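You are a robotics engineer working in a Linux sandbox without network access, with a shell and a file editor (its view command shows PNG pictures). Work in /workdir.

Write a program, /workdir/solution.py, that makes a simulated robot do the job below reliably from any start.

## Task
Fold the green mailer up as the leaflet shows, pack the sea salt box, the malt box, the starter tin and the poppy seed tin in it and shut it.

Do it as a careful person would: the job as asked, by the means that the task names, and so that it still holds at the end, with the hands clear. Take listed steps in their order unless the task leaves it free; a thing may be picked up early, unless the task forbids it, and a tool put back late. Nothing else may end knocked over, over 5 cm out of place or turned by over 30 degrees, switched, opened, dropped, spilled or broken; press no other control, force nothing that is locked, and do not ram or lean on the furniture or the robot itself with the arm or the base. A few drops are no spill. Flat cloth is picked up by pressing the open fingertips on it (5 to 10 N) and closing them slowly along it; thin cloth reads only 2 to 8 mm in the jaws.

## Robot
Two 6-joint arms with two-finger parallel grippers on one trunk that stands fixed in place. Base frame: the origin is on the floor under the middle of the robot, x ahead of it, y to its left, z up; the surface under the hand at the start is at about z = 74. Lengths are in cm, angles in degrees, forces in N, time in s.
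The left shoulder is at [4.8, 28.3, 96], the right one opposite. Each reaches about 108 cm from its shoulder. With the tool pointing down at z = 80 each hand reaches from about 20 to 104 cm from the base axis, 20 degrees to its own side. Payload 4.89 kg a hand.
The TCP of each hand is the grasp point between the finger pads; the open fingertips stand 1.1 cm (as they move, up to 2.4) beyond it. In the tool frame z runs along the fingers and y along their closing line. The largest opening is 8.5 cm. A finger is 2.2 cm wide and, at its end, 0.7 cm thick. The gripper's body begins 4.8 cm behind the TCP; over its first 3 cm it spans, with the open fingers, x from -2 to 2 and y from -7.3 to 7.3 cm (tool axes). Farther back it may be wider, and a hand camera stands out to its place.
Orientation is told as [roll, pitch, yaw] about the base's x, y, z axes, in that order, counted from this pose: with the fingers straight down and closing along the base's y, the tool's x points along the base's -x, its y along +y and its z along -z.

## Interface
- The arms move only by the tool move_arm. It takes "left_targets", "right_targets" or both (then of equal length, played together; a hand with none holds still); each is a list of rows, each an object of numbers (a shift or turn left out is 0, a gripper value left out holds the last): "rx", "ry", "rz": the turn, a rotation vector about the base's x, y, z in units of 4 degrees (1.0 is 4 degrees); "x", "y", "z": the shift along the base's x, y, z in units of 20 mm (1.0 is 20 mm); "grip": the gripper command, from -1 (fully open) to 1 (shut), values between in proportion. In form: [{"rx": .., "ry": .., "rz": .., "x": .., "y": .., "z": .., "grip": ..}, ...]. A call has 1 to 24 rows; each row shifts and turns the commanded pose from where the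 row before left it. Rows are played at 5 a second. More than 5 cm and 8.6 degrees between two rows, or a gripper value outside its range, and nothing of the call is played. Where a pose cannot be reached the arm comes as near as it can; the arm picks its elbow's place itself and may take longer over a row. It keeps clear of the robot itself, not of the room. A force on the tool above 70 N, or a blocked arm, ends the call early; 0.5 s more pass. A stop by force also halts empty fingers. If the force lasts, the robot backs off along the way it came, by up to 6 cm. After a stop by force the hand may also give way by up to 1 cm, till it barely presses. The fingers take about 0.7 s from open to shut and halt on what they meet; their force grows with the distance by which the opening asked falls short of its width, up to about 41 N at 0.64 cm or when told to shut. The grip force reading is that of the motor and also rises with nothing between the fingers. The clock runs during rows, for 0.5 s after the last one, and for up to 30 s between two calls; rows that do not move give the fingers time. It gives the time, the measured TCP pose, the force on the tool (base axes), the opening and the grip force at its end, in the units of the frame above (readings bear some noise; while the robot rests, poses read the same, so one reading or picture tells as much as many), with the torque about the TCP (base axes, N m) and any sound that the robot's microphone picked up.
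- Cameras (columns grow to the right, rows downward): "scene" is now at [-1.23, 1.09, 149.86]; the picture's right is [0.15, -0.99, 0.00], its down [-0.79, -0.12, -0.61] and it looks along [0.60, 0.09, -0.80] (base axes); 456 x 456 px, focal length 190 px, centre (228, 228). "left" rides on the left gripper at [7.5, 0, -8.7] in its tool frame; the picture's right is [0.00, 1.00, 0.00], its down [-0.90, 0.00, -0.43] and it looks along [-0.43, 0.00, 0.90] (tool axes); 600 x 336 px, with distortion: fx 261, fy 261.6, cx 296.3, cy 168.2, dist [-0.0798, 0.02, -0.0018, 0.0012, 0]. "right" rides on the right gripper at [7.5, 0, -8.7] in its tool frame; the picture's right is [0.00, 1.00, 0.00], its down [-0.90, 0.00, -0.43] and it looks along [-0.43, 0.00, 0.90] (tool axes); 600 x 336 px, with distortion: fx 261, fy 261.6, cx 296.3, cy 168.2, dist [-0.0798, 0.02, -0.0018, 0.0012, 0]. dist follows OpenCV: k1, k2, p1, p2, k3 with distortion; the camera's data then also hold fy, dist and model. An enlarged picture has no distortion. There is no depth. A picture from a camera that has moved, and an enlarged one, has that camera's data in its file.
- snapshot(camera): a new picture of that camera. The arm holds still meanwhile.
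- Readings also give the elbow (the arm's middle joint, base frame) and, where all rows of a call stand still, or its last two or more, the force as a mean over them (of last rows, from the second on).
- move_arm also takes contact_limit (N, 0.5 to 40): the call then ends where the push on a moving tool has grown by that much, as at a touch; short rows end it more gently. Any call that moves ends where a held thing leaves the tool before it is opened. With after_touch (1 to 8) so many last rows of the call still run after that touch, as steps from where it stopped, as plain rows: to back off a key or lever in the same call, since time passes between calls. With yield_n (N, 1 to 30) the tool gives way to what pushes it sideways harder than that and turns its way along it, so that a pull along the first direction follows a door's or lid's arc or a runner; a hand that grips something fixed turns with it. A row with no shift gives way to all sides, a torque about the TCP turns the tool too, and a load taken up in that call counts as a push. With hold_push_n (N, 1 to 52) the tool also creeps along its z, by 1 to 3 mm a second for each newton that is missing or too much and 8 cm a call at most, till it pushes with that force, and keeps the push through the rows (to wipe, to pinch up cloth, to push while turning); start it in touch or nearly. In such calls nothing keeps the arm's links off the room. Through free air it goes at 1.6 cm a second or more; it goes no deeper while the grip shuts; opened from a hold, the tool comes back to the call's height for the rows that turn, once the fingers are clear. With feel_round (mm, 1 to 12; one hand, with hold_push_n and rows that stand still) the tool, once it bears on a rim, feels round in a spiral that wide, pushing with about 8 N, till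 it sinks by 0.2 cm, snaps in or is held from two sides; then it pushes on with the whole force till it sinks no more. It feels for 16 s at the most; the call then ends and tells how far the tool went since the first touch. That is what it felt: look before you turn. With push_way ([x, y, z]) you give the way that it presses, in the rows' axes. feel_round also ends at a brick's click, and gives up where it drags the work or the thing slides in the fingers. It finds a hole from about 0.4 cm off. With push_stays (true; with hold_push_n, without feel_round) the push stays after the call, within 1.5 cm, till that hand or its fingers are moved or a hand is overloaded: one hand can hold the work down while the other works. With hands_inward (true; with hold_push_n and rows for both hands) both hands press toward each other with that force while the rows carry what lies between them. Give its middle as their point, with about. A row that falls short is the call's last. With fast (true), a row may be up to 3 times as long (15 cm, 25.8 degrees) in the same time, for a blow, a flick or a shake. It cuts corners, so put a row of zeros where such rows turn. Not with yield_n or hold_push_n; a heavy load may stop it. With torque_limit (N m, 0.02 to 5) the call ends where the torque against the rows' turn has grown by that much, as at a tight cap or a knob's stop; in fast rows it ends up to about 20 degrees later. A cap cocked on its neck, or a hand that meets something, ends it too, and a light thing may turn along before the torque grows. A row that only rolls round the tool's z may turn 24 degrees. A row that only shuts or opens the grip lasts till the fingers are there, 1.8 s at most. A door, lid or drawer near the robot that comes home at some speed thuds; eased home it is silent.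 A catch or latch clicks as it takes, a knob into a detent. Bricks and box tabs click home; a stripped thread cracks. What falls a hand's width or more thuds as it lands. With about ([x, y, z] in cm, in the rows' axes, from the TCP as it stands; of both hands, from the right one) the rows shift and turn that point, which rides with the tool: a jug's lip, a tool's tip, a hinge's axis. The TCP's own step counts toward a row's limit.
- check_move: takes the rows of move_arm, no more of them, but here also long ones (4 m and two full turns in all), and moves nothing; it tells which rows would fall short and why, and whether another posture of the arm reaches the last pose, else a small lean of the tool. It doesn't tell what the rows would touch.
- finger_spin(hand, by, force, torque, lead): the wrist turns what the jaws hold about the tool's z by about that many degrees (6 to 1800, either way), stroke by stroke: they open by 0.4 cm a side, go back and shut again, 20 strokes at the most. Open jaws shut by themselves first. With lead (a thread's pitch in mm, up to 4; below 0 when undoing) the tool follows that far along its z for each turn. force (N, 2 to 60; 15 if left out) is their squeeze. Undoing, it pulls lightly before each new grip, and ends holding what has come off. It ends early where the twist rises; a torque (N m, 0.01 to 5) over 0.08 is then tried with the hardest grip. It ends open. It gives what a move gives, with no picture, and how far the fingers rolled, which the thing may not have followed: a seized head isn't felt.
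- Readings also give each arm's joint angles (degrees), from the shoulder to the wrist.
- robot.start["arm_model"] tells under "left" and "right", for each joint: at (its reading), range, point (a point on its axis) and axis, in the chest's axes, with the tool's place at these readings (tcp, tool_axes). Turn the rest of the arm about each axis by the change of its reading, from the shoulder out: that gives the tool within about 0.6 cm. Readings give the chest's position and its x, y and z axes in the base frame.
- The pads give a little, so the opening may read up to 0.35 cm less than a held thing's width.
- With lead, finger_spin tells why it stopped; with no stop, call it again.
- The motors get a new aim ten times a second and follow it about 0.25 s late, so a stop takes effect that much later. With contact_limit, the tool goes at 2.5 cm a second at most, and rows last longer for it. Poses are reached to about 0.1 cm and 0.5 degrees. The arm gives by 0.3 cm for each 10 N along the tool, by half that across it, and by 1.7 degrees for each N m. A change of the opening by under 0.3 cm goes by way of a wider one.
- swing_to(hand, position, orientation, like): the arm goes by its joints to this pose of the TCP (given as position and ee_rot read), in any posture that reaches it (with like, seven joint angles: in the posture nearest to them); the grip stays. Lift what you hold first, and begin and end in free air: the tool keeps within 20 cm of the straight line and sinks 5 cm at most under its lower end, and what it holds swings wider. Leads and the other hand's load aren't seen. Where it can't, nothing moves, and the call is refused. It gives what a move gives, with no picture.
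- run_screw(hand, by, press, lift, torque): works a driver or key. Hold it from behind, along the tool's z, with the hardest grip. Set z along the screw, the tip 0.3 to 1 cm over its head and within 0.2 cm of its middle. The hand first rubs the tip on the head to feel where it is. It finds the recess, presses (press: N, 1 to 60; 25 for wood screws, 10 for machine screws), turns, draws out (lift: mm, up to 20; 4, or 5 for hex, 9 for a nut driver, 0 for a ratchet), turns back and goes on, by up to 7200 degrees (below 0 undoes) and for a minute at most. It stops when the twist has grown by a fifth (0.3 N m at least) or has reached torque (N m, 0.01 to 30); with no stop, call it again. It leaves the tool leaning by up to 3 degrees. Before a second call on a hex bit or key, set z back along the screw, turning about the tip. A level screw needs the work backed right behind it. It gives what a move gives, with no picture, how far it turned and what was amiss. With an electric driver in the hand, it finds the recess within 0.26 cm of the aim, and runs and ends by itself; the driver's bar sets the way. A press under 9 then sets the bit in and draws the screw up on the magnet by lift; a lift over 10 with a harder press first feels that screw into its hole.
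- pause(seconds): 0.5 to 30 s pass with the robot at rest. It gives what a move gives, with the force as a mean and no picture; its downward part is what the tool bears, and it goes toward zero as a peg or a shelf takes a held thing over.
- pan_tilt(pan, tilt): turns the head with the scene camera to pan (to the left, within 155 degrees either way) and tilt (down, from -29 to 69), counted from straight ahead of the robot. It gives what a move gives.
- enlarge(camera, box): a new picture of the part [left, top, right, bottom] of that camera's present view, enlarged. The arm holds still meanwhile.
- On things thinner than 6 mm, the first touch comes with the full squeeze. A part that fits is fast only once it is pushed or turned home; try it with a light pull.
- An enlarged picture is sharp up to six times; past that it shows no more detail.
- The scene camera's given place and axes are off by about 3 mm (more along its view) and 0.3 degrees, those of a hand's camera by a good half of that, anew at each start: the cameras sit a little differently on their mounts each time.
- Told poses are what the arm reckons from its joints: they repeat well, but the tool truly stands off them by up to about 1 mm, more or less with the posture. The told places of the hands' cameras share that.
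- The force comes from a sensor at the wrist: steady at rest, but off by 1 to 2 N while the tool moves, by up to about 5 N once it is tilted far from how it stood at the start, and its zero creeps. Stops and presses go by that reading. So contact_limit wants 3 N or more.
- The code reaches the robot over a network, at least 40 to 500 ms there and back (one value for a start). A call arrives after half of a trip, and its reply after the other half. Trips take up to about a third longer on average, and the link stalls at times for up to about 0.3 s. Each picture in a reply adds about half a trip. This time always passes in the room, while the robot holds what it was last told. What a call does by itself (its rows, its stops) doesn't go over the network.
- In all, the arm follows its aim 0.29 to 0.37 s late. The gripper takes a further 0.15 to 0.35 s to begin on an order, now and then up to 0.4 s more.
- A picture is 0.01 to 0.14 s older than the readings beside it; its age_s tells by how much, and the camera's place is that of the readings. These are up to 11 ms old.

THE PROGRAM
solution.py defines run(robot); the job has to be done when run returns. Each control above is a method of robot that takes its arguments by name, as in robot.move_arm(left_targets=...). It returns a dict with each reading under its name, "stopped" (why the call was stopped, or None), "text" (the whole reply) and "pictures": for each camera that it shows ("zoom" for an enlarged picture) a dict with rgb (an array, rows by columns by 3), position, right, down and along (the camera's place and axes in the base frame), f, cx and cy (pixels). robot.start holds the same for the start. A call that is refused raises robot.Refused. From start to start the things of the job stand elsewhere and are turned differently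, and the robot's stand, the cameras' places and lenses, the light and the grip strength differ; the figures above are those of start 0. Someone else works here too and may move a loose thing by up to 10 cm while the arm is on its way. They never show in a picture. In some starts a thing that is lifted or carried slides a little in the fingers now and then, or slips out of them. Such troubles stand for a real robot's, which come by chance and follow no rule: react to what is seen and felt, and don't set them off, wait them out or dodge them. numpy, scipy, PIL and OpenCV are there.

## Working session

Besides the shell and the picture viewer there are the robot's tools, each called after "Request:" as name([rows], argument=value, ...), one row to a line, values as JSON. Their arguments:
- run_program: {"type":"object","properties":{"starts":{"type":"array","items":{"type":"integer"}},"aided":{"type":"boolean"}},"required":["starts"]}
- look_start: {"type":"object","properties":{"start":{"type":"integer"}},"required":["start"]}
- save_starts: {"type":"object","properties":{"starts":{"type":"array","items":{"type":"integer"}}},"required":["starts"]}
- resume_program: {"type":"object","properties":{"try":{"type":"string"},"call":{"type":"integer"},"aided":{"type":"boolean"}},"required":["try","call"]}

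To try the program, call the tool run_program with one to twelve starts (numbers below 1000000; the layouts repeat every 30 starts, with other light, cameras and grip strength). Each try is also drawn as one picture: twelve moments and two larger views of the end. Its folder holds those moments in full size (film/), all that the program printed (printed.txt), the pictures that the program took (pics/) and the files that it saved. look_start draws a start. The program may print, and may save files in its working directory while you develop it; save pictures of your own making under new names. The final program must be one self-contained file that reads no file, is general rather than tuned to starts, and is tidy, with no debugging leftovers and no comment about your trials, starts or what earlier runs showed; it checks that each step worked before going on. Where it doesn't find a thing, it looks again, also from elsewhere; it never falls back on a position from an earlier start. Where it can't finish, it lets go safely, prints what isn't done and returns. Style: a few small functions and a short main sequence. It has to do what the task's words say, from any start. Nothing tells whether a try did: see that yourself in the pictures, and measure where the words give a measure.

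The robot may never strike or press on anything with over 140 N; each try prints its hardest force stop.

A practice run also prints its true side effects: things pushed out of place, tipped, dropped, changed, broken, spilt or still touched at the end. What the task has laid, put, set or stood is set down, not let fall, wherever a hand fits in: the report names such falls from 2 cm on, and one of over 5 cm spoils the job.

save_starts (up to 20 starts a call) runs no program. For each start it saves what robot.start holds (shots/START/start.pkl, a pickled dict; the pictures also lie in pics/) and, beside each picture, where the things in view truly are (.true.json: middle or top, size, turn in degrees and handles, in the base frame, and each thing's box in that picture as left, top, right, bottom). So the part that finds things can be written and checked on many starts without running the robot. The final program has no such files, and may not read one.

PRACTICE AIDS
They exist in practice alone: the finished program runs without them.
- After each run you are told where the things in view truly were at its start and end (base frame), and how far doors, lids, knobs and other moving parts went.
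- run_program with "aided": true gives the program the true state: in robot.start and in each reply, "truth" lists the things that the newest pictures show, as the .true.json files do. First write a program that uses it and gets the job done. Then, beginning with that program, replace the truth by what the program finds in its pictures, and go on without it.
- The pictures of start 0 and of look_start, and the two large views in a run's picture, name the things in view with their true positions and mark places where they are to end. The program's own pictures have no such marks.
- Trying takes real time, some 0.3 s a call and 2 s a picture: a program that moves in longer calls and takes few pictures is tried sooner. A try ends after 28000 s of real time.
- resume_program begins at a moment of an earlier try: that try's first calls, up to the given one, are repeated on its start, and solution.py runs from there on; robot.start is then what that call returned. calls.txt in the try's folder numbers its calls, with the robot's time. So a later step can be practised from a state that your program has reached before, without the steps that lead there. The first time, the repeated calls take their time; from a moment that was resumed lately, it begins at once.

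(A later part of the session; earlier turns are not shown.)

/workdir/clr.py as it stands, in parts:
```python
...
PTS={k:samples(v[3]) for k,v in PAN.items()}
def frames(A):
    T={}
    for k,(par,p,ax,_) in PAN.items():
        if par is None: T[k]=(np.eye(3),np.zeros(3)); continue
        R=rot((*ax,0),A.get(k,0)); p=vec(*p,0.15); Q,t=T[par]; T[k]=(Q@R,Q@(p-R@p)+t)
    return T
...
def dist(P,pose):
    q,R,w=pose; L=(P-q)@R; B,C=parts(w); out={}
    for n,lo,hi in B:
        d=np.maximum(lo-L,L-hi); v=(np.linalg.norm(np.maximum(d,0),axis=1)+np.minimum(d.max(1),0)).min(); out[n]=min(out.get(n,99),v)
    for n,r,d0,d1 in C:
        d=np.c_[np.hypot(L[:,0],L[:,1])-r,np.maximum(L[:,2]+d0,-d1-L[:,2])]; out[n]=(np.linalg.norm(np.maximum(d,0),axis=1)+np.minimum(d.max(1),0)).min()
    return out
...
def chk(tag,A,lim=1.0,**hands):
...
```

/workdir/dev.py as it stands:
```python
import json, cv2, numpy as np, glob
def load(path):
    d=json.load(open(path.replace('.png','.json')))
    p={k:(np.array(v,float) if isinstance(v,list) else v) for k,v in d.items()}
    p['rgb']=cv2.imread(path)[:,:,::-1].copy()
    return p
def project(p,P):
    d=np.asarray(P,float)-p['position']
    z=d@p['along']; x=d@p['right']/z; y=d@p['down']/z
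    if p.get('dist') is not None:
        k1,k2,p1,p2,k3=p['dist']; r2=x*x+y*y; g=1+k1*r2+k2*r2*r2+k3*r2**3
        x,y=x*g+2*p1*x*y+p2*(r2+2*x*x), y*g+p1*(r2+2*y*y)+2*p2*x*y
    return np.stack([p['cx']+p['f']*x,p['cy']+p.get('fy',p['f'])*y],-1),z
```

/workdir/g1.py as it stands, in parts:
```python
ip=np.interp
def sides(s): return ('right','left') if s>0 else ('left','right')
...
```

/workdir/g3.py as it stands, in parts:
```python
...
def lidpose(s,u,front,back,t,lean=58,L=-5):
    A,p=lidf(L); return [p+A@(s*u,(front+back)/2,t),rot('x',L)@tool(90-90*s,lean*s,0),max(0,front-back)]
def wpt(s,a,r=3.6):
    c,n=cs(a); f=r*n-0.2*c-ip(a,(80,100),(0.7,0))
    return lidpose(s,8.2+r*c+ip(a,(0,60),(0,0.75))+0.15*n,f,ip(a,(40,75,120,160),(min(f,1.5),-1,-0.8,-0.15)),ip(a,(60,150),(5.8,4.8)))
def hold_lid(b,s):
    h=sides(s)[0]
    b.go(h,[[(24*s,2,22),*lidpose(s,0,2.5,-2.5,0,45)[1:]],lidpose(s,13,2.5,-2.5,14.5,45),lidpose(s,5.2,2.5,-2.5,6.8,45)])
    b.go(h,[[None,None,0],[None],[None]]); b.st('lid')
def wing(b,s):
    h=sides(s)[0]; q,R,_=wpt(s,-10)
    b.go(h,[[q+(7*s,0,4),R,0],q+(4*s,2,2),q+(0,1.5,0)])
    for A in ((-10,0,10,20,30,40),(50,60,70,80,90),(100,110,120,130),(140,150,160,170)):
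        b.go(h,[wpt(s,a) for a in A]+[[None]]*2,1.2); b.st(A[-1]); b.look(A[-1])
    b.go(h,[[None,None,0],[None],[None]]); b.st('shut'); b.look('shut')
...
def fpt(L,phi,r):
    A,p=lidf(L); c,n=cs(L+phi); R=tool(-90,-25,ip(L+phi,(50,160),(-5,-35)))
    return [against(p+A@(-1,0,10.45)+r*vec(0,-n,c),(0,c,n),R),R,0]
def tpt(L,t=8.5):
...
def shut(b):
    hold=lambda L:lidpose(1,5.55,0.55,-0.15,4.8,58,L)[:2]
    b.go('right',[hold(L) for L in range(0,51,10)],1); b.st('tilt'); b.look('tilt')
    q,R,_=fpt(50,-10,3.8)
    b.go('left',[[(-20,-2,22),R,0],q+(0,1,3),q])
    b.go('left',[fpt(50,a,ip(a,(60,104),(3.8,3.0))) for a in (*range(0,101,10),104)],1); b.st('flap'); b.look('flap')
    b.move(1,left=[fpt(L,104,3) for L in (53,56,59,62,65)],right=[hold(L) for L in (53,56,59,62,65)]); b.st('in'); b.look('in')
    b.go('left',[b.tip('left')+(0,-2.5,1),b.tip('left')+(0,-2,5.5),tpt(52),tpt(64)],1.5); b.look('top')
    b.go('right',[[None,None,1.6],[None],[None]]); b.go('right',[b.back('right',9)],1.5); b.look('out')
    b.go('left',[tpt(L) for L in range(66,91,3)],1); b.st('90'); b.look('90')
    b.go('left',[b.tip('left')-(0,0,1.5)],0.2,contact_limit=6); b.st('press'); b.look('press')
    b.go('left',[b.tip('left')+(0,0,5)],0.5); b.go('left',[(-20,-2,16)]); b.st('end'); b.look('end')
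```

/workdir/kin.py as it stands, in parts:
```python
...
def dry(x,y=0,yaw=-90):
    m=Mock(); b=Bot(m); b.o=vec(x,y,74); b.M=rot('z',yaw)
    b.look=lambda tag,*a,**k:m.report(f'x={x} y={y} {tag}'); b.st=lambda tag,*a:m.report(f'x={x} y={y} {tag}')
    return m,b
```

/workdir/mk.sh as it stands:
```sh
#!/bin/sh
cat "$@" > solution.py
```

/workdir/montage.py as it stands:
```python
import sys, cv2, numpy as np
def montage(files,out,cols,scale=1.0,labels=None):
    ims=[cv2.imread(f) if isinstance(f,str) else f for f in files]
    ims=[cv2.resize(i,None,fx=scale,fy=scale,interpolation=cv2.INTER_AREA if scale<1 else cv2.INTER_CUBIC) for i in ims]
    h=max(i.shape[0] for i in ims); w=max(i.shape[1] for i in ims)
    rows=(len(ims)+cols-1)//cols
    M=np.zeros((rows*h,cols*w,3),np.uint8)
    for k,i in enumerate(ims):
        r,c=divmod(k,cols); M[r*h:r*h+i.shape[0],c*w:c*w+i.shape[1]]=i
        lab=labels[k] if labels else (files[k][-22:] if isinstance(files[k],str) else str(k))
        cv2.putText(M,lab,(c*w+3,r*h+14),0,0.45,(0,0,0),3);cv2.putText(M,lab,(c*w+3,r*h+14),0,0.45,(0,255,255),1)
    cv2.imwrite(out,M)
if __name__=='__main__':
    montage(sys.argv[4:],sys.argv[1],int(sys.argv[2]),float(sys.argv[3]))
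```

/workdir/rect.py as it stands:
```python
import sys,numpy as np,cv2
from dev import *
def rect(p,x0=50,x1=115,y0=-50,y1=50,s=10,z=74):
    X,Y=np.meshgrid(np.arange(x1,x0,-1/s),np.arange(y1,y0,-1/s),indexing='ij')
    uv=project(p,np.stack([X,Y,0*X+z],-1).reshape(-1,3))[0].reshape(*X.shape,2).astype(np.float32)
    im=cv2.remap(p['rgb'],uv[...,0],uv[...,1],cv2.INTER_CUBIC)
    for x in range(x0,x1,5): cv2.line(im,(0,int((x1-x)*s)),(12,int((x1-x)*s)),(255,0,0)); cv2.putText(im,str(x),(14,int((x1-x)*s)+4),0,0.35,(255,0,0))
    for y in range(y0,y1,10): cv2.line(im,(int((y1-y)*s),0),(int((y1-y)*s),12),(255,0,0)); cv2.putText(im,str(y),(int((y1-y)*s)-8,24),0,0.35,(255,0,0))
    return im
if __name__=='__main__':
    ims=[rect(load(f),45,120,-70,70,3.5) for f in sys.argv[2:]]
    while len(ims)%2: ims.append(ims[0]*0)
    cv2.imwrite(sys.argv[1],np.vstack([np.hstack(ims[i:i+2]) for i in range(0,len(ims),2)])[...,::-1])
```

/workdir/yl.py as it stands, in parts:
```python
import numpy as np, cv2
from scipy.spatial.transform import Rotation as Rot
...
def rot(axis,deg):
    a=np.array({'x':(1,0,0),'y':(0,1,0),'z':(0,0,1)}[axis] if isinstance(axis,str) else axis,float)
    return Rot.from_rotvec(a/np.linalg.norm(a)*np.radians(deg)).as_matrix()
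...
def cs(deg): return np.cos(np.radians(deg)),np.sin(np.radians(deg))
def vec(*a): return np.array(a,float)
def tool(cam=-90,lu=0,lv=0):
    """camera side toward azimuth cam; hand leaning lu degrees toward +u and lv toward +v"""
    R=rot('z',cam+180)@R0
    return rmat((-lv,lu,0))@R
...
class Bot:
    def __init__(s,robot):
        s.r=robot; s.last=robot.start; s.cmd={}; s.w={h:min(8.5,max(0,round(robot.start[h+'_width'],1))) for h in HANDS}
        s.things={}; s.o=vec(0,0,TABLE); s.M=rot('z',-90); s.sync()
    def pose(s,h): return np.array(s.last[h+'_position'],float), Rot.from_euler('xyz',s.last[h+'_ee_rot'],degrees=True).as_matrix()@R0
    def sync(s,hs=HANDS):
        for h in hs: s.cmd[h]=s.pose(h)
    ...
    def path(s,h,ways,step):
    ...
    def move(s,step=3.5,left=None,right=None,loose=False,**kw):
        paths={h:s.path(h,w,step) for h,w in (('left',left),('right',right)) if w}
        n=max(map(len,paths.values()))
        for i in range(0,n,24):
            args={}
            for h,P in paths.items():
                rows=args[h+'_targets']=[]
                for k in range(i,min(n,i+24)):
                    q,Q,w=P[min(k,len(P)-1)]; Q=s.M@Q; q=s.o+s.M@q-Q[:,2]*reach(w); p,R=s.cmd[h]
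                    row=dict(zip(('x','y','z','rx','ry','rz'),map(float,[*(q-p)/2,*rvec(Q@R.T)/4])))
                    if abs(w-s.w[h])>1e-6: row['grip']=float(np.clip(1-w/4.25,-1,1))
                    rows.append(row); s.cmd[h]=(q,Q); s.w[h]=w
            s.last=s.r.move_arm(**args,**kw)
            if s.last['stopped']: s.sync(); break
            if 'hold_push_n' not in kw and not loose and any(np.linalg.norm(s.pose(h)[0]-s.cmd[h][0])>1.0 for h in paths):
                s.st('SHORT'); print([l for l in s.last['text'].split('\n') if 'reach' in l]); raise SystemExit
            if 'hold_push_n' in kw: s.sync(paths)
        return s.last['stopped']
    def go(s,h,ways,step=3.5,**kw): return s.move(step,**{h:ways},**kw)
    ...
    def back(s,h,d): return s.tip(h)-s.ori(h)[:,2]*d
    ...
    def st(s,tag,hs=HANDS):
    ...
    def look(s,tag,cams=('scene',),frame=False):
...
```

```bash
cd /workdir; cat > v/t4.py <<'E'
import sys; sys.path.insert(0,'/workdir')
from kin import *
from clr import *
exec(open('g1.py').read()); exec(open('g3.py').read())
A={'BW':85,'FW':88,'RLW':172,'LLW':98,**{k+n:a for k in 'LR' for n,a in (('BE',90),('FE',90),('OW',90),('WT',81),('IW',99))}}
for u,t,lean in ((5.8,5.8,50),(6.1,6.0,45),(6.4,6.0,40),(6.6,5.6,35)):
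  m,b=dry(73.3,0.4,-88); b.move(left=[[(-22,-6,16),tool(-90,0,-8)]],right=[[(22,-6,16),tool(-90,0,-8)]])
  for L in (0,30,50,64):
    p=lidpose(1,u,0.55,-0.15,t,lean,L); b.go('right',[p]); P=m.arm['right'].P; cap=P[4]+0.55*(P[4]-P[5])
    if L>=50:
      B=dict(A,LID=L+5,TF=105); T=frames(B); o=[]
      for k in ('TF','RWT','ROW','FW'):
        d=dist(PTS[k]@T[k][0].T+T[k][1],p); n=min(d,key=d.get); o.append(f'{k}~{n} {d[n]-.15:.1f}')
      print(u,t,lean,L,'w1',np.round(b.M.T@(P[3]-b.o),1),'cap',np.round(b.M.T@(cap-b.o),1),'j5',round(m.arm['right'].q[4]),o)
E
python v/t4.py | sed 's/np.float64//g'
```

```text
5.8 5.8 50 50 w1 [ 38.9 -18.   13.1] cap [ 30.5 -24.3  11.1] j5 40 ['TF~link+ -0.0', 'RWT~link+ 2.0', 'ROW~link+ 2.0', 'FW~link+ 3.0']
5.8 5.8 50 64 w1 [ 38.9 -19.    7.1] cap [ 30.5 -24.6   3.7] j5 40 ['TF~link+ -0.0', 'RWT~link+ 0.2', 'ROW~link+ 0.2', 'FW~link+ 0.5']
6.1 6.0 45 50 w1 [ 37.8 -19.1  14.2] cap [ 29.1 -25.9  12.5] j5 46 ['TF~link+ -0.2', 'RWT~link+ 2.3', 'ROW~link+ 2.3', 'FW~link+ 3.2']
6.1 6.0 45 64 w1 [ 37.8 -20.3   7.9] cap [ 29.  -26.5   4.6] j5 47 ['TF~link+ -0.2', 'RWT~link+ 0.5', 'ROW~link+ 0.5', 'FW~link+ 0.7']
6.4 6.0 40 50 w1 [ 36.5 -19.9  15.2] cap [ 27.6 -27.2  13.6] j5 53 ['TF~link+ -0.2', 'RWT~fing+ 2.3', 'ROW~link+ 2.6', 'FW~link+ 3.3']
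6.4 6.0 40 64 w1 [ 36.4 -21.3   8.5] cap [ 27.4 -28.1   5.4] j5 53 ['TF~link+ -0.2', 'RWT~link+ 0.7', 'ROW~link+ 0.7', 'FW~link+ 0.7']
6.6 5.6 35 50 w1 [ 35.1 -20.2  15.8] cap [ 25.9 -28.1  14.4] j5 59 ['TF~link+ -0.3', 'RWT~fing+ 2.0', 'ROW~fing+ 2.4', 'FW~link+ 3.2']
6.6 5.6 35 64 w1 [ 34.9 -21.7   9. ] cap [ 25.6 -29.2   5.9] j5 60 ['TF~link+ -0.3', 'RWT~link+ 0.5', 'ROW~link+ 0.5', 'FW~link+ 0.6']
```

```bash
cd /workdir; python - <<'E'
s=open('g3.py').read()
s=s.replace("lean=58","lean=54").replace("def wpt(s,a,r=3.6):\n    c,n=cs(a);","def wpt(s,a):\n    r=ip(a,(100,170),(3.6,2.8)); c,n=cs(a);").replace("ip(a,(60,150),(5.8,4.8))","5.7").replace("lidpose(1,5.55,0.55,-0.15,4.8,58,L)","lidpose(1,6.2,0.55,-0.15,5.7,54,L)")
a=s.index('def wing'); b=s.index('def fpt')
s=s[:a]+'''def wing(b,s,top=170):
    h=sides(s)[0]; q,R,_=wpt(s,-10)
    b.go(h,[[q+(7*s,0,4),R,0],q+(4*s,2,2),q+(0,1.5,0)])
    b.go(h,[wpt(s,a) for a in range(-10,top+1,10)],1.2)
    if top==170: b.go(h,[[None,None,0],[None],[None]])
    b.st('wing'); b.look('wing')
def leave(b,s,top=170):
    h=sides(s)[0]
    b.go(h,[wpt(s,a) for a in range(top,74,-10)],1.2); b.go(h,[b.back(h,6)]); b.look('left')
'''+s[b:]
open('g3.py','w').write(s)
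s=open('yl.py').read()
s=s.replace('''        for i in range(0,n,24):
            args={}''','''        i=0
        while i<n:
            args={}''').replace('''            if s.last['stopped']: s.sync(); break
''','''            if s.last['stopped'] and 'left the tool' in s.last['stopped'] and not s.carry:
                s.sync(); i+=int(re.search(r'row (\\d+)',s.last['stopped']).group(1))-1
                for h,P in paths.items(): s.w[h]=P[min(i,len(P)-1)][2]+1e-3
                continue
            i+=24
            if s.last['stopped']: s.sync(); break
''').replace("import numpy as np, cv2","import re, numpy as np, cv2").replace("s.things={};","s.things={}; s.carry=False;")
open('yl.py','w').write(s)
E
cat > v/t4.py <<'E'
import sys; sys.path.insert(0,'/workdir')
from kin import *
from clr import *
exec(open('g1.py').read()); exec(open('g3.py').read())
A={'BW':85,'FW':88,'RLW':172,'LLW':98,**{k+n:a for k in 'LR' for n,a in (('BE',90),('FE',90),('OW',90),('WT',81),('IW',99))}}
print(wpt(1,170)[0],lidpose(1,6.2,0.55,-0.15,5.7)[0])
for L,phi,r in ((50,104,3),(65,104,3)):
    B=dict(A,LID=L+5,TF=phi); chk(f'{L} {phi}',B,0.9,r=lidpose(1,6.2,0.55,-0.15,5.7,54,L),l=fpt(L,phi,r))
E
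python v/t4.py; cat > main.py <<'E'
def run(robot):
    b=Bot(robot); b.o=vec(73.3,0.4,74); b.M=rot('z',-88); b.w['left']=5.5; b.w['right']=5.5; b.things={'x':1}
    hold_lid(b,-1); wing(b,1)
    b.go('left',[[None,None,4],[None]]); b.go('left',[b.back('left',11)])
    wing(b,-1,160); leave(b,-1,160); shut(b)
E
sh mk.sh yl.py g1.py g3.py main.py
```

```text
[ 6.21858552  6.18121396 11.92154447] [ 6.2         6.24754879 11.91574093]
50 104 | r.fing-~LID 0.0, r.link-~LID 0.1, r.link+~TF 0.6, r.fing-~RLW 0.0, r.link-~RLW 0.1, l.pad+~TF 0.0
65 104 | r.link+~FW 0.8, r.fing-~LID 0.0, r.link-~LID 0.1, r.link+~TF 0.6, r.link+~RFE 0.6, r.fing-~RLW 0.0, r.link-~RLW 0.1, r.link+~ROW 0.2, r.fing+~RWT 0.6, r.link+~RWT 0.2, r.fing+~RIW 0.6, r.link+~RIW 0.5, l.pad+~FW 0.7, l.pad+~TF 0.0
```

Request:
resume_program(try="runs/045_start13", call=229, aided=true)

```text
start 13: the program ran to its end; ended at 495 s after 34 calls; force stops 0; side effects: none; picture: runs/047_start13/film.png
truly, at the start (base frame, cm): green mailer middle [73.3, -0.8, 74.1], turned -92.0 degrees; sea salt box middle [98.5, 17.3, 74.9], turned -87.0 degrees; green mailer inside top [73.7, -0.8, 74.3], turned -92.0 degrees; malt box middle [95.3, -21.2, 74.9], turned -102.0 degrees; starter tin middle [73.9, 34.3, 74.9], turned 20.0 degrees; poppy seed tin middle [79.3, -27.0, 74.9], turned -51.0 degrees; green mailer right inner wall middle [72.7, -19.9, 74.1], turned to 0.0 degrees (shut 90.0, open 0.0); green mailer right wall top middle [72.8, -16.6, 74.1], turned to 0.0 degrees (shut 90.0, open 0.0); green mailer right front ear middle [64.6, -11.9, 74.1], turned to -0.0 degrees (shut 90.0, open 0.0); green mailer right outer wall middle [72.9, -13.2, 74.1], turned to -0.0 degrees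 (shut 90.0, open 0.0); green mailer right back ear middle [81.2, -12.5, 74.1], turned to 0.0 degrees (shut 90.0, open 0.0); green mailer left front ear middle [65.3, 10.8, 74.1], turned to -0.0 degrees (shut 90.0, open 0.0); green mailer front wall middle [64.8, -0.6, 74.1], turned to 0.0 degrees (shut 90.0, open 0.0); green mailer left wall top middle [73.7, 14.9, 74.1], turned to 0.0 degrees (shut 90.0, open 0.0); green mailer left inner wall middle [73.8, 18.3, 74.1], turned to 0.0 degrees (shut 90.0, open 0.0); green mailer left outer wall middle [73.6, 11.6, 74.1], turned to -0.0 degrees (shut 90.0, open 0.0)
truly, at the end (base frame, cm): green mailer middle [74.3, 0.2, 74.1], turned -94.0 degrees; sea salt box middle [74.4, 3.3, 75.2], turned 177.0 degrees; green mailer inside top [74.7, 0.2, 74.3], turned -94.0 degrees; malt box middle [74.2, -2.3, 75.2], turned -3.0 degrees; starter tin middle [74.5, 4.0, 77.1], turned -66.0 degrees; poppy seed tin middle [74.0, -2.9, 77.1], turned -56.0 degrees; green mailer right wall top middle [73.7, -8.8, 80.3], turned to 80.8 degrees (shut 90.0, open 0.0); green mailer right lid wing middle [73.5, -7.5, 81.7], turned to 103.3 degrees (shut 90.0, open 0.0); green mailer right outer wall middle [73.6, -9.1, 77.2], turned to 89.6 degrees (shut 90.0, open 0.0); green mailer right inner wall middle [73.7, -8.4, 77.4], turned to 98.4 degrees (shut 90.0, open 0.0); green mailer right back ear middle [76.6, -9.0, 77.0], turned to 89.5 degrees (shut 90.0, open 0.0); green mailer tuck flap middle [68.5, 0.6, 86.7], turned to 34.3 degrees (shut 90.0, open 0.0); green mailer lid middle [75.4, 0.1, 83.4], turned to 51.5 degrees (shut 90.0, open 0.0); green mailer left lid wing middle [74.6, 8.5, 81.7], turned to 88.1 degrees (shut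 90.0, open 0.0); green mailer left wall top middle [74.9, 9.2, 80.3], turned to 81.2 degrees (shut 90.0, open 0.0); green mailer front wall middle [68.8, 0.6, 77.2], turned to 87.2 degrees (shut 90.0, open 0.0)
truly, parts that move: green mailer right inner wall turns from 90 (shut) to 0 (open) degrees: 0 at the start, 0 to 98.4 on the way, 98.4 at the end; green mailer right wall top turns from 90 (shut) to 0 (open) degrees: 0 at the start, 0 to 80.8 on the way, 80.8 at the end; green mailer right front ear turns from 90 (shut) to 0 (open) degrees: -0 at the start, -0 to 89.5 on the way, 89.5 at the end; green mailer right outer wall turns from 90 (shut) to 0 (open) degrees: -0 at the start, -0 to 89.6 on the way, 89.6 at the end; green mailer right back ear turns from 90 (shut) to 0 (open) degrees: 0 at the start, 0 to 89.5 on the way, 89.5 at the end; green mailer left front ear turns from 90 (shut) to 0 (open) degrees: -0 at the start, -0 to 89.5 on the way, 89.5 at the end; green mailer front wall turns from 90 (shut) to 0 (open) degrees: 0 at the start, 0 to 87.9 on the way, 87.2 at the end; green mailer left wall top turns from 90 (shut) to 0 (open) degrees: 0 at the start, 0 to 81.2 on the way, 81.2 at the end
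lid t=431.9 | l: [-5.23 6.55 12.98] F[-1.2 -0.1 -0.6] w0.3 | r: [22.04 -6.03 15.99] F[-0.1 -0.8 -0.2] w5.6
wing t=443.8 | l: [-5.27 6.51 13.00] F[-2.8 -1.2 -0.7] w0.3 | r: [6.29 6.23 11.99] F[3.6 -0.6 -5.7] w0.7
  LOOK wing: [-0.1 -0.1  0.2] yaw -88.0 tilt 0  LBE=89 LWT=81 RBE=89 RIW=98 RLW=172 ROW=90 RWT=81
wing t=455.9 | l: [-6.35 5.85 11.97] F[-3.1 -0.5 -0.2] w1.4 | r: [6.33 6.18 11.97] F[4.3 -1.8 -5.4] w0.7
  LOOK wing: [-0.1 -0.2  0.2] yaw -89.0 tilt 0  LBE=89 LIW=98 LLW=155 LOW=90 LWT=81 RBE=89 RLW=172 RWT=81
  LOOK left: [-0.2 -0.1  0.1] yaw -89.0 tilt 0  BW=85 LLW=85 LWT=81 RBE=89 RIW=98 RLW=172 ROW=90 RWT=81
tilt t=464.6 | l: [-14.56 5.81 15.52] F[-1.3 -0.8 -0.6] w3.8 | r: [6.26 1.37 9.96] F[2.0 -2.5 -1.8] w0.7
  LOOK tilt: [-0.1  0.6  0.1] yaw -91.0 tilt 0  BW=89 FW=88 LID=50 RBE=90 RFE=90 RIW=98 RLW=172 ROW=90 RWT=81
flap t=473.1 | l: [-1.00 -4.36 10.88] F[-2.7 -4.8 4.0] w0.0 | r: [6.36 1.62 9.73] F[4.1 2.6 -5.0] w0.7
  LOOK flap: [-0.1  1.2  0.1] yaw -93.0 tilt 0  FW=88 LLW=88 LID=52 RBE=90 RFE=90 RIW=98 RLW=172 ROW=90 RWT=81 TF=79
in t=475.5 | l: [-1.02 -5.22 8.08] F[-2.7 -2.7 3.4] w0.0 | r: [6.35 0.82 8.43] F[4.7 2.0 -4.8] w0.7
  LOOK in: [0.  1.3 0.1] yaw -94.0 tilt 0  FW=88 LLW=88 LID=66 RBE=90 RFE=90 RIW=98 RLW=172 ROW=90 RWT=81 TF=78
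  LOOK top: [0.  1.2 0.1] yaw -94.0 tilt 0  LLW=88 LWT=81 LID=65 RBE=90 RFE=90 RIW=98 RLW=172 ROW=90 RWT=81 TF=43
  LOOK out: [0.2 1.1 0.1] yaw -94.0 tilt 0  FW=88 LLW=88 LWT=81 LID=65 RFE=90 RIW=98 RLW=103 ROW=90 RWT=81 TF=43
90 t=487.0 | l: [-0.95 -2.56 7.07] F[-1.0 -1.0 8.2] w0.0 | r: [13.54 -4.10 10.64] F[1.5 -1.1 -5.0] w1.6
  LOOK 90: [0.2 1.  0.1] yaw -94.0 tilt 0  FW=88 LFE=90 LIW=98 LLW=89 LOW=90 LWT=81 LID=86 RFE=90 RWT=81 TF=31
press t=489.1 | l: [-0.95 -2.55 7.06] F[0.0 0.6 3.3] w0.0 | r: [13.54 -4.11 10.65] F[1.8 -1.6 -5.8] w1.6
  LOOK press: [0.2 1.  0.1] yaw -94.0 tilt 0  FW=87 LFE=90 LIW=98 LLW=89 LOW=90 LWT=81 LID=86 RFE=90 RWT=81 TF=25
end t=494.7 | l: [-20.03 -2.03 15.92] F[-0.9 -0.3 -0.2] w0.0 | r: [13.53 -4.10 10.64] F[2.4 -0.7 -5.6] w1.6
  LOOK end: [0.2 1.  0.1] yaw -94.0 tilt 0  LLW=88 LWT=81 LID=52 RBE=90 RFE=90 RIW=98 RLW=103 ROW=90 RWT=81 TF=34
```

```bash
cd /workdir; sed -n '230,250p' runs/047_start13/calls.txt | tr '\n' ';'; python - <<'E'
s=open('g3.py').read()
s=s.replace("A@(-1,0,10.45)","A@(4.5,0,10.45)").replace("(*range(0,101,10),104)","(*range(0,101,10),108)").replace("fpt(L,104,3)","fpt(L,108,3)")
open('g3.py','w').write(s)
E
cat > main.py <<'E'
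def run(robot):
    b=Bot(robot); b.o=vec(73.3,0.4,74); b.M=rot('z',-88); b.w['right']=0; b.things={'x':1}
    shut(b)
E
sh mk.sh yl.py g1.py g3.py main.py
```

```text
230 429.5 s move_arm;231 431.9 s move_arm;232 436.2 s move_arm;233 441.8 s move_arm;234 443.8 s move_arm;235 444.1 s snapshot;236 444.5 s enlarge;237 446.5 s move_arm;238 448.2 s move_arm;239 450.5 s move_arm;240 455.9 s move_arm;241 456.1 s enlarge;242 459.6 s move_arm;243 461.0 s move_arm;244 461.3 s enlarge;245 464.6 s move_arm;246 464.9 s enlarge;247 469.7 s move_arm;248 473.1 s move_arm;249 473.4 s enlarge;250 475.5 s move_arm;
```

Request:
resume_program(try="runs/047_start13", call=244, aided=true)

```text
start 13: the program ran to its end; ended at 496 s after 20 calls; force stops 0; side effects: none; picture: runs/048_start13/film.png
truly, at the start (base frame, cm): green mailer middle [73.3, -0.8, 74.1], turned -92.0 degrees; sea salt box middle [98.5, 17.3, 74.9], turned -87.0 degrees; green mailer inside top [73.7, -0.8, 74.3], turned -92.0 degrees; malt box middle [95.3, -21.2, 74.9], turned -102.0 degrees; starter tin middle [73.9, 34.3, 74.9], turned 20.0 degrees; poppy seed tin middle [79.3, -27.0, 74.9], turned -51.0 degrees; green mailer right inner wall middle [72.7, -19.9, 74.1], turned to 0.0 degrees (shut 90.0, open 0.0); green mailer right wall top middle [72.8, -16.6, 74.1], turned to 0.0 degrees (shut 90.0, open 0.0); green mailer right front ear middle [64.6, -11.9, 74.1], turned to -0.0 degrees (shut 90.0, open 0.0); green mailer right outer wall middle [72.9, -13.2, 74.1], turned to -0.0 degrees (shut 90.0, open 0.0); green mailer right back ear middle [81.2, -12.5, 74.1], turned to 0.0 degrees (shut 90.0, open 0.0); green mailer left front ear middle [65.3, 10.8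, 74.1], turned to -0.0 degrees (shut 90.0, open 0.0); green mailer front wall middle [64.8, -0.6, 74.1], turned to 0.0 degrees (shut 90.0, open 0.0); green mailer left wall top middle [73.7, 14.9, 74.1], turned to 0.0 degrees (shut 90.0, open 0.0); green mailer left inner wall middle [73.8, 18.3, 74.1], turned to 0.0 degrees (shut 90.0, open 0.0); green mailer left outer wall middle [73.6, 11.6, 74.1], turned to -0.0 degrees (shut 90.0, open 0.0)
truly, at the end (base frame, cm): green mailer middle [74.2, 0.4, 74.1], turned -92.0 degrees; sea salt box middle [74.3, 3.4, 75.2], turned 179.0 degrees; green mailer inside top [74.6, 0.4, 74.3], turned -92.0 degrees; malt box middle [74.2, -2.1, 75.2], turned -1.0 degrees; starter tin middle [74.3, 4.1, 77.1], turned -64.0 degrees; poppy seed tin middle [74.1, -2.7, 77.1], turned -54.0 degrees; green mailer right wall top middle [73.9, -8.6, 80.3], turned to 80.8 degrees (shut 90.0, open 0.0); green mailer right lid wing middle [73.7, -7.3, 81.7], turned to 103.3 degrees (shut 90.0, open 0.0); green mailer right front ear middle [70.5, -8.5, 77.3], turned to 89.9 degrees (shut 90.0, open 0.0); green mailer right outer wall middle [73.9, -8.9, 77.2], turned to 89.6 degrees (shut 90.0, open 0.0); green mailer right inner wall middle [73.9, -8.2, 77.4], turned to 98.4 degrees (shut 90.0, open 0.0); green mailer right back ear middle [76.9, -8.7, 77.0], turned to 89.5 degrees (shut 90.0, open 0.0); green mailer tuck flap middle [68.4, 0.6, 87.2], turned to 23.7 degrees (shut 90.0, open 0.0); green mailer left lid wing middle [74.1, 8.7, 81.6], turned to 88.1 degrees (shut 90.0, open 0.0); green mailer lid middle [75.2, 0.4, 83.4], turned to 51.7 degrees (shut 90.0, open 0.0); green mailer left wall top middle [74.4, 9.4, 80.3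], turned to 81.2 degrees (shut 90.0, open 0.0)
truly, parts that move: green mailer right inner wall turns from 90 (shut) to 0 (open) degrees: 0 at the start, 0 to 98.4 on the way, 98.4 at the end; green mailer right wall top turns from 90 (shut) to 0 (open) degrees: 0 at the start, 0 to 80.8 on the way, 80.8 at the end; green mailer right front ear turns from 90 (shut) to 0 (open) degrees: -0 at the start, -0 to 89.9 on the way, 89.9 at the end; green mailer right outer wall turns from 90 (shut) to 0 (open) degrees: -0 at the start, -0 to 89.6 on the way, 89.6 at the end; green mailer right back ear turns from 90 (shut) to 0 (open) degrees: 0 at the start, 0 to 89.5 on the way, 89.5 at the end; green mailer left front ear turns from 90 (shut) to 0 (open) degrees: -0 at the start, -0 to 89.9 on the way, 89.9 at the end; green mailer front wall turns from 90 (shut) to 0 (open) degrees: 0 at the start, 0 to 87.9 on the way, 82.6 at the end; green mailer left wall top turns from 90 (shut) to 0 (open) degrees: 0 at the start, 0 to 81.2 on the way, 81.2 at the end
tilt t=464.5 | l: [-14.56 5.79 15.53] F[-0.9 -0.8 -0.4] w3.8 | r: [6.21 1.37 9.94] F[1.6 -3.4 0.1] w0.7
  LOOK tilt: [-0.2  0.5  0.1] yaw -91.0 tilt 0  BW=89 FW=88 LID=50 RBE=90 RFE=90 RIW=98 RLW=172 ROW=90 RWT=81
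flap t=473.8 | l: [4.45 -4.28 10.64] F[-0.6 -5.2 3.8] w0.0 | r: [6.24 1.62 9.71] F[1.7 3.6 -5.1] w0.7
  LOOK flap: [-0.2  1.   0.1] yaw -91.0 tilt 0  BW=89 FW=88 LID=52 RBE=90 RFE=90 RIW=98 RLW=172 ROW=90 RWT=81 TF=93
in t=476.3 | l: [4.43 -5.23 8.51] F[-2.0 -10.3 14.6] w0.0 ERR[-0.07 -0.26 0.72] | r: [6.25 0.95 8.79] F[1.7 10.3 4.1] w0.7 ERR[0.05 0.25 0.34]
  LOOK in: [-0.1  1.1  0.1] yaw -92.0 tilt 0  BW=89 FW=83 LID=63 RBE=90 RFE=90 RIW=98 RLW=172 ROW=90 RWT=81 TF=89
  LOOK top: [-0.1  1.   0.1] yaw -92.0 tilt 0  LLW=88 LWT=81 LID=64 RBE=90 RFE=90 RIW=98 RLW=172 ROW=90 RWT=81 TF=50
  LOOK out: [0.  0.9 0.1] yaw -92.0 tilt 0  FW=83 LFE=90 LLW=88 LWT=81 LID=64 RFE=90 RLW=103 ROW=90 RWT=81 TF=50
90 t=487.9 | l: [-1.09 -2.47 7.09] F[-1.1 0.3 8.7] w0.0 | r: [13.47 -4.11 10.61] F[2.1 -0.8 -5.7] w1.6
  LOOK 90: [0.  0.8 0.1] yaw -92.0 tilt 0  FW=83 LFE=90 LIW=98 LLW=89 LOW=90 LWT=81 LID=86 RFE=90 RWT=81 TF=22
press t=490.2 | l: [-1.09 -2.48 6.93] F[-0.6 0.1 3.3] w0.0 | r: [13.48 -4.09 10.60] F[2.3 -1.3 -5.2] w1.6
  LOOK press: [0.  0.8 0.1] yaw -92.0 tilt 0  FW=83 LFE=90 LIW=98 LLW=89 LOW=90 LWT=81 LID=87 RFE=90 RWT=81 TF=11
end t=495.6 | l: [-19.92 -2.02 15.85] F[-0.3 0.0 -0.2] w0.0 | r: [13.46 -4.09 10.59] F[2.1 -1.4 -5.2] w1.6
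  LOOK end: [0.  0.9 0.1] yaw -92.0 tilt 0  LLW=88 LWT=81 LID=52 RBE=90 RFE=90 RIW=98 RLW=103 ROW=90 RWT=81 TF=24
```

```bash
cd /workdir; python - <<'E'
s=open('g3.py').read()
s=s.replace("(*range(0,101,10),108)","(*range(0,121,10),125)").replace("fpt(L,108,3)","fpt(L,125,3)")
open('g3.py','w').write(s)
E
sh mk.sh yl.py g1.py g3.py main.py
```

```text
(no output)
```

Request:
resume_program(try="runs/047_start13", call=244, aided=true)

```text
start 13: the program ran to its end; ended at 497 s after 20 calls; force stops 0; side effects: none; picture: runs/049_start13/film.png
truly, at the start (base frame, cm): green mailer middle [73.3, -0.8, 74.1], turned -92.0 degrees; sea salt box middle [98.5, 17.3, 74.9], turned -87.0 degrees; green mailer inside top [73.7, -0.8, 74.3], turned -92.0 degrees; malt box middle [95.3, -21.2, 74.9], turned -102.0 degrees; starter tin middle [73.9, 34.3, 74.9], turned 20.0 degrees; poppy seed tin middle [79.3, -27.0, 74.9], turned -51.0 degrees; green mailer right inner wall middle [72.7, -19.9, 74.1], turned to 0.0 degrees (shut 90.0, open 0.0); green mailer right wall top middle [72.8, -16.6, 74.1], turned to 0.0 degrees (shut 90.0, open 0.0); green mailer right front ear middle [64.6, -11.9, 74.1], turned to -0.0 degrees (shut 90.0, open 0.0); green mailer right outer wall middle [72.9, -13.2, 74.1], turned to -0.0 degrees (shut 90.0, open 0.0); green mailer right back ear middle [81.2, -12.5, 74.1], turned to 0.0 degrees (shut 90.0, open 0.0); green mailer left front ear middle [65.3, 10.8, 74.1], turned to -0.0 degrees (shut 90.0, open 0.0); green mailer front wall middle [64.8, -0.6, 74.1], turned to 0.0 degrees (shut 90.0, open 0.0); green mailer left wall top middle [73.7, 14.9, 74.1], turned to 0.0 degrees (shut 90.0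, open 0.0); green mailer left inner wall middle [73.8, 18.3, 74.1], turned to 0.0 degrees (shut 90.0, open 0.0); green mailer left outer wall middle [73.6, 11.6, 74.1], turned to -0.0 degrees (shut 90.0, open 0.0)
truly, at the end (base frame, cm): green mailer middle [74.1, 0.4, 74.1], turned -92.0 degrees; malt box middle [74.2, -2.1, 75.2], turned -1.0 degrees; starter tin middle [74.3, 4.1, 77.1], turned -63.0 degrees; poppy seed tin middle [74.1, -2.7, 77.1], turned -54.0 degrees; green mailer right wall top middle [73.8, -8.6, 80.3], turned to 80.8 degrees (shut 90.0, open 0.0); green mailer right front ear middle [70.4, -8.5, 77.3], turned to 89.5 degrees (shut 90.0, open 0.0); green mailer right outer wall middle [73.8, -9.0, 77.2], turned to 89.6 degrees (shut 90.0, open 0.0); green mailer right inner wall middle [73.8, -8.2, 77.4], turned to 98.4 degrees (shut 90.0, open 0.0); green mailer right lid wing middle [74.1, -7.3, 77.8], turned to 103.3 degrees (shut 90.0, open 0.0); green mailer left wall top middle [74.3, 9.4, 80.3], turned to 81.2 degrees (shut 90.0, open 0.0); green mailer lid middle [74.2, 0.4, 80.0], turned to 92.3 degrees (shut 90.0, open 0.0); green mailer front wall middle [68.3, 0.5, 77.1], turned to 82.9 degrees (shut 90.0, open 0.0); green mailer tuck flap middle [69.0, 0.5, 77.1], turned to 87.0 degrees (shut 90.0, open 0.0); green mailer left front ear middle [70.9, 9.5, 77.3], turned to 89.4 degrees (shut 90.0, open 0.0); green mailer left outer wall middle [74.3, 9.7, 77.2], turned to 89.6 degrees (shut 90.0, open 0.0); green mailer left lid wing middle [74.5, 8.6, 77.8], turned to 89.0 degrees (shut 90.0, open 0.0)
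truly, parts that move: green mailer right inner wall turns from 90 (shut) to 0 (open) degrees: 0 at the start, 0 to 98.4 on the way, 98.4 at the end; green mailer right wall top turns from 90 (shut) to 0 (open) degrees: 0 at the start, 0 to 80.8 on the way, 80.8 at the end; green mailer right front ear turns from 90 (shut) to 0 (open) degrees: -0 at the start, -0 to 89.5 on the way, 89.5 at the end; green mailer right outer wall turns from 90 (shut) to 0 (open) degrees: -0 at the start, -0 to 89.6 on the way, 89.6 at the end; green mailer right back ear turns from 90 (shut) to 0 (open) degrees: 0 at the start, 0 to 89.5 on the way, 89.5 at the end; green mailer left front ear turns from 90 (shut) to 0 (open) degrees: -0 at the start, -0 to 89.4 on the way, 89.4 at the end; green mailer front wall turns from 90 (shut) to 0 (open) degrees: 0 at the start, 0 to 87.9 on the way, 82.9 at the end; green mailer left wall top turns from 90 (shut) to 0 (open) degrees: 0 at the start, 0 to 81.2 on the way, 81.2 at the end
tilt t=464.5 | l: [-14.56 5.80 15.52] F[-0.9 -0.7 -0.5] w3.8 | r: [6.21 1.39 9.97] F[1.7 -0.5 -0.8] w0.7
  LOOK tilt: [-0.2  0.5  0.1] yaw -91.0 tilt 0  BW=89 FW=88 LID=50 RBE=90 RFE=90 RIW=98 RLW=172 ROW=90 RWT=81
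flap t=474.2 | l: [4.49 -3.55 10.20] F[-0.2 -4.9 4.7] w0.0 | r: [6.24 1.63 9.70] F[1.7 3.6 -5.3] w0.7
  LOOK flap: [-0.2  1.1  0.1] yaw -92.0 tilt 0  BW=89 FW=88 LID=52 RBE=90 RFE=90 RIW=98 RLW=172 ROW=90 RWT=81 TF=113
in t=476.5 | l: [4.45 -4.38 7.48] F[0.2 -4.2 1.3] w0.0 | r: [6.25 0.79 8.50] F[2.6 4.3 -4.3] w0.7
  LOOK in: [-0.1  1.2  0.1] yaw -92.0 tilt 0  BW=90 FW=88 LID=65 RBE=90 RFE=90 RIW=98 RLW=172 ROW=90 RWT=81 TF=115
  LOOK top: [-0.1  1.   0.1] yaw -92.0 tilt 0  LLW=88 LWT=81 LID=65 RBE=90 RFE=89 RIW=98 RLW=172 ROW=90 RWT=81 TF=100
  LOOK out: [0.  1.  0.1] yaw -92.0 tilt 0  FW=83 LIW=98 LLW=88 LWT=81 LID=65 RFE=90 RLW=103 ROW=90 RWT=81 TF=97
90 t=488.4 | l: [-1.06 -2.53 6.71] F[-0.3 -0.8 1.9] w0.0 | r: [13.47 -4.14 10.62] F[1.3 -0.8 -5.3] w1.6
  LOOK 90: [0.  0.8 0.1] yaw -92.0 tilt 0  FW=83 LFE=89 LIW=98 LLW=89 LOW=90 LWT=81 LID=90 RFE=90 RWT=81 TF=89
press t=490.7 | l: [-1.07 -2.51 6.28] F[-0.1 -0.3 2.6] w0.0 | r: [13.48 -4.13 10.62] F[1.5 -1.2 -5.5] w1.6
  LOOK press: [0.  0.8 0.1] yaw -92.0 tilt 0  BW=90 FW=83 LFE=89 LIW=98 LLW=89 LOW=90 LWT=81 LID=92 RWT=81 TF=87
end t=496.2 | l: [-20.04 -2.05 15.99] F[-0.3 -0.2 -0.2] w0.0 | r: [13.46 -4.13 10.61] F[2.2 -0.6 -5.0] w1.6
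  LOOK end: [0.  0.8 0.1] yaw -92.0 tilt 0  FW=83 LWT=81 LID=92 RBE=90 RFE=90 RIW=98 RLW=103 ROW=90 RWT=81 TF=87
```

```bash
cd /workdir; cp yl.py v/yl_049.py; cp g1.py v/g1_049.py; cp g2.py v/g2_049.py; cp g3.py v/g3_049.py; P=runs/049_start13/pics; python montage.py v/m.png 3 1.2 $(ls $P/*zoom.png | sed -n '2p;3p;$p')
```

```text
(no output)
```

View /workdir/v/m.png

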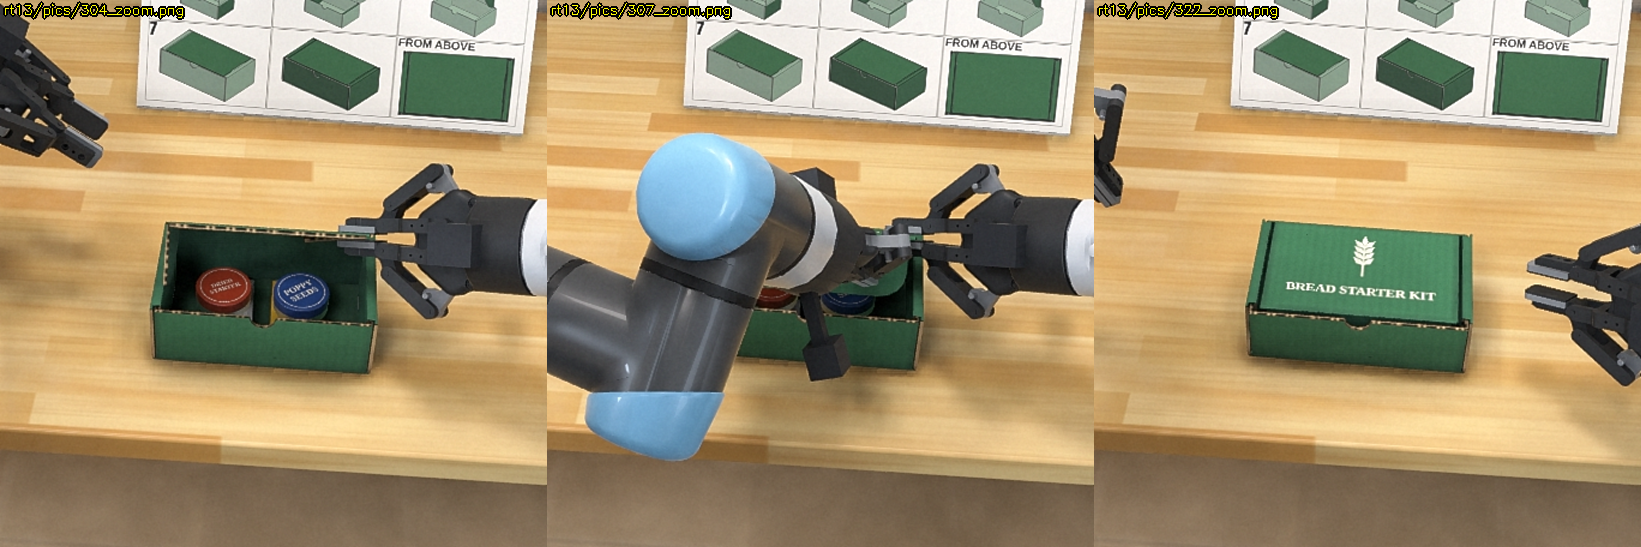

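```bash
cd /workdir; for r in 038 039 044 047 049; do ls -l --time-style=full-iso runs/${r}_start13/solution.py runs/${r}_start13/film.png runs/${r}_start13/pics/* | awk '{print $7}' | cut -c1-8 | sort | sed -n '1p;$p' | tr '\n' ' '; echo $r; done; cat > v/t5.py <<'E'
import sys; sys.path.insert(0,'/workdir')
from rect import *
import json
ims=[]
for s in range(30):
    f=glob.glob(f'/workdir/shots/{s}/pics/*scene.png')[0]
    im=rect(load(f),50,120,-60,70,2.8).copy(); cv2.putText(im,str(s),(330,190),0,0.6,(255,255,255),2); ims.append(im)
cv2.imwrite('v/m.png',np.vstack([np.hstack(ims[i:i+5]) for i in range(0,30,5)])[...,::-1])
E
python v/t5.py
```

```text
00:00:00 21:36:24 038
00:00:00 21:49:39 039
00:00:00 22:08:34 044
00:00:00 22:24:49 047
00:00:00 23:37:27 049
```

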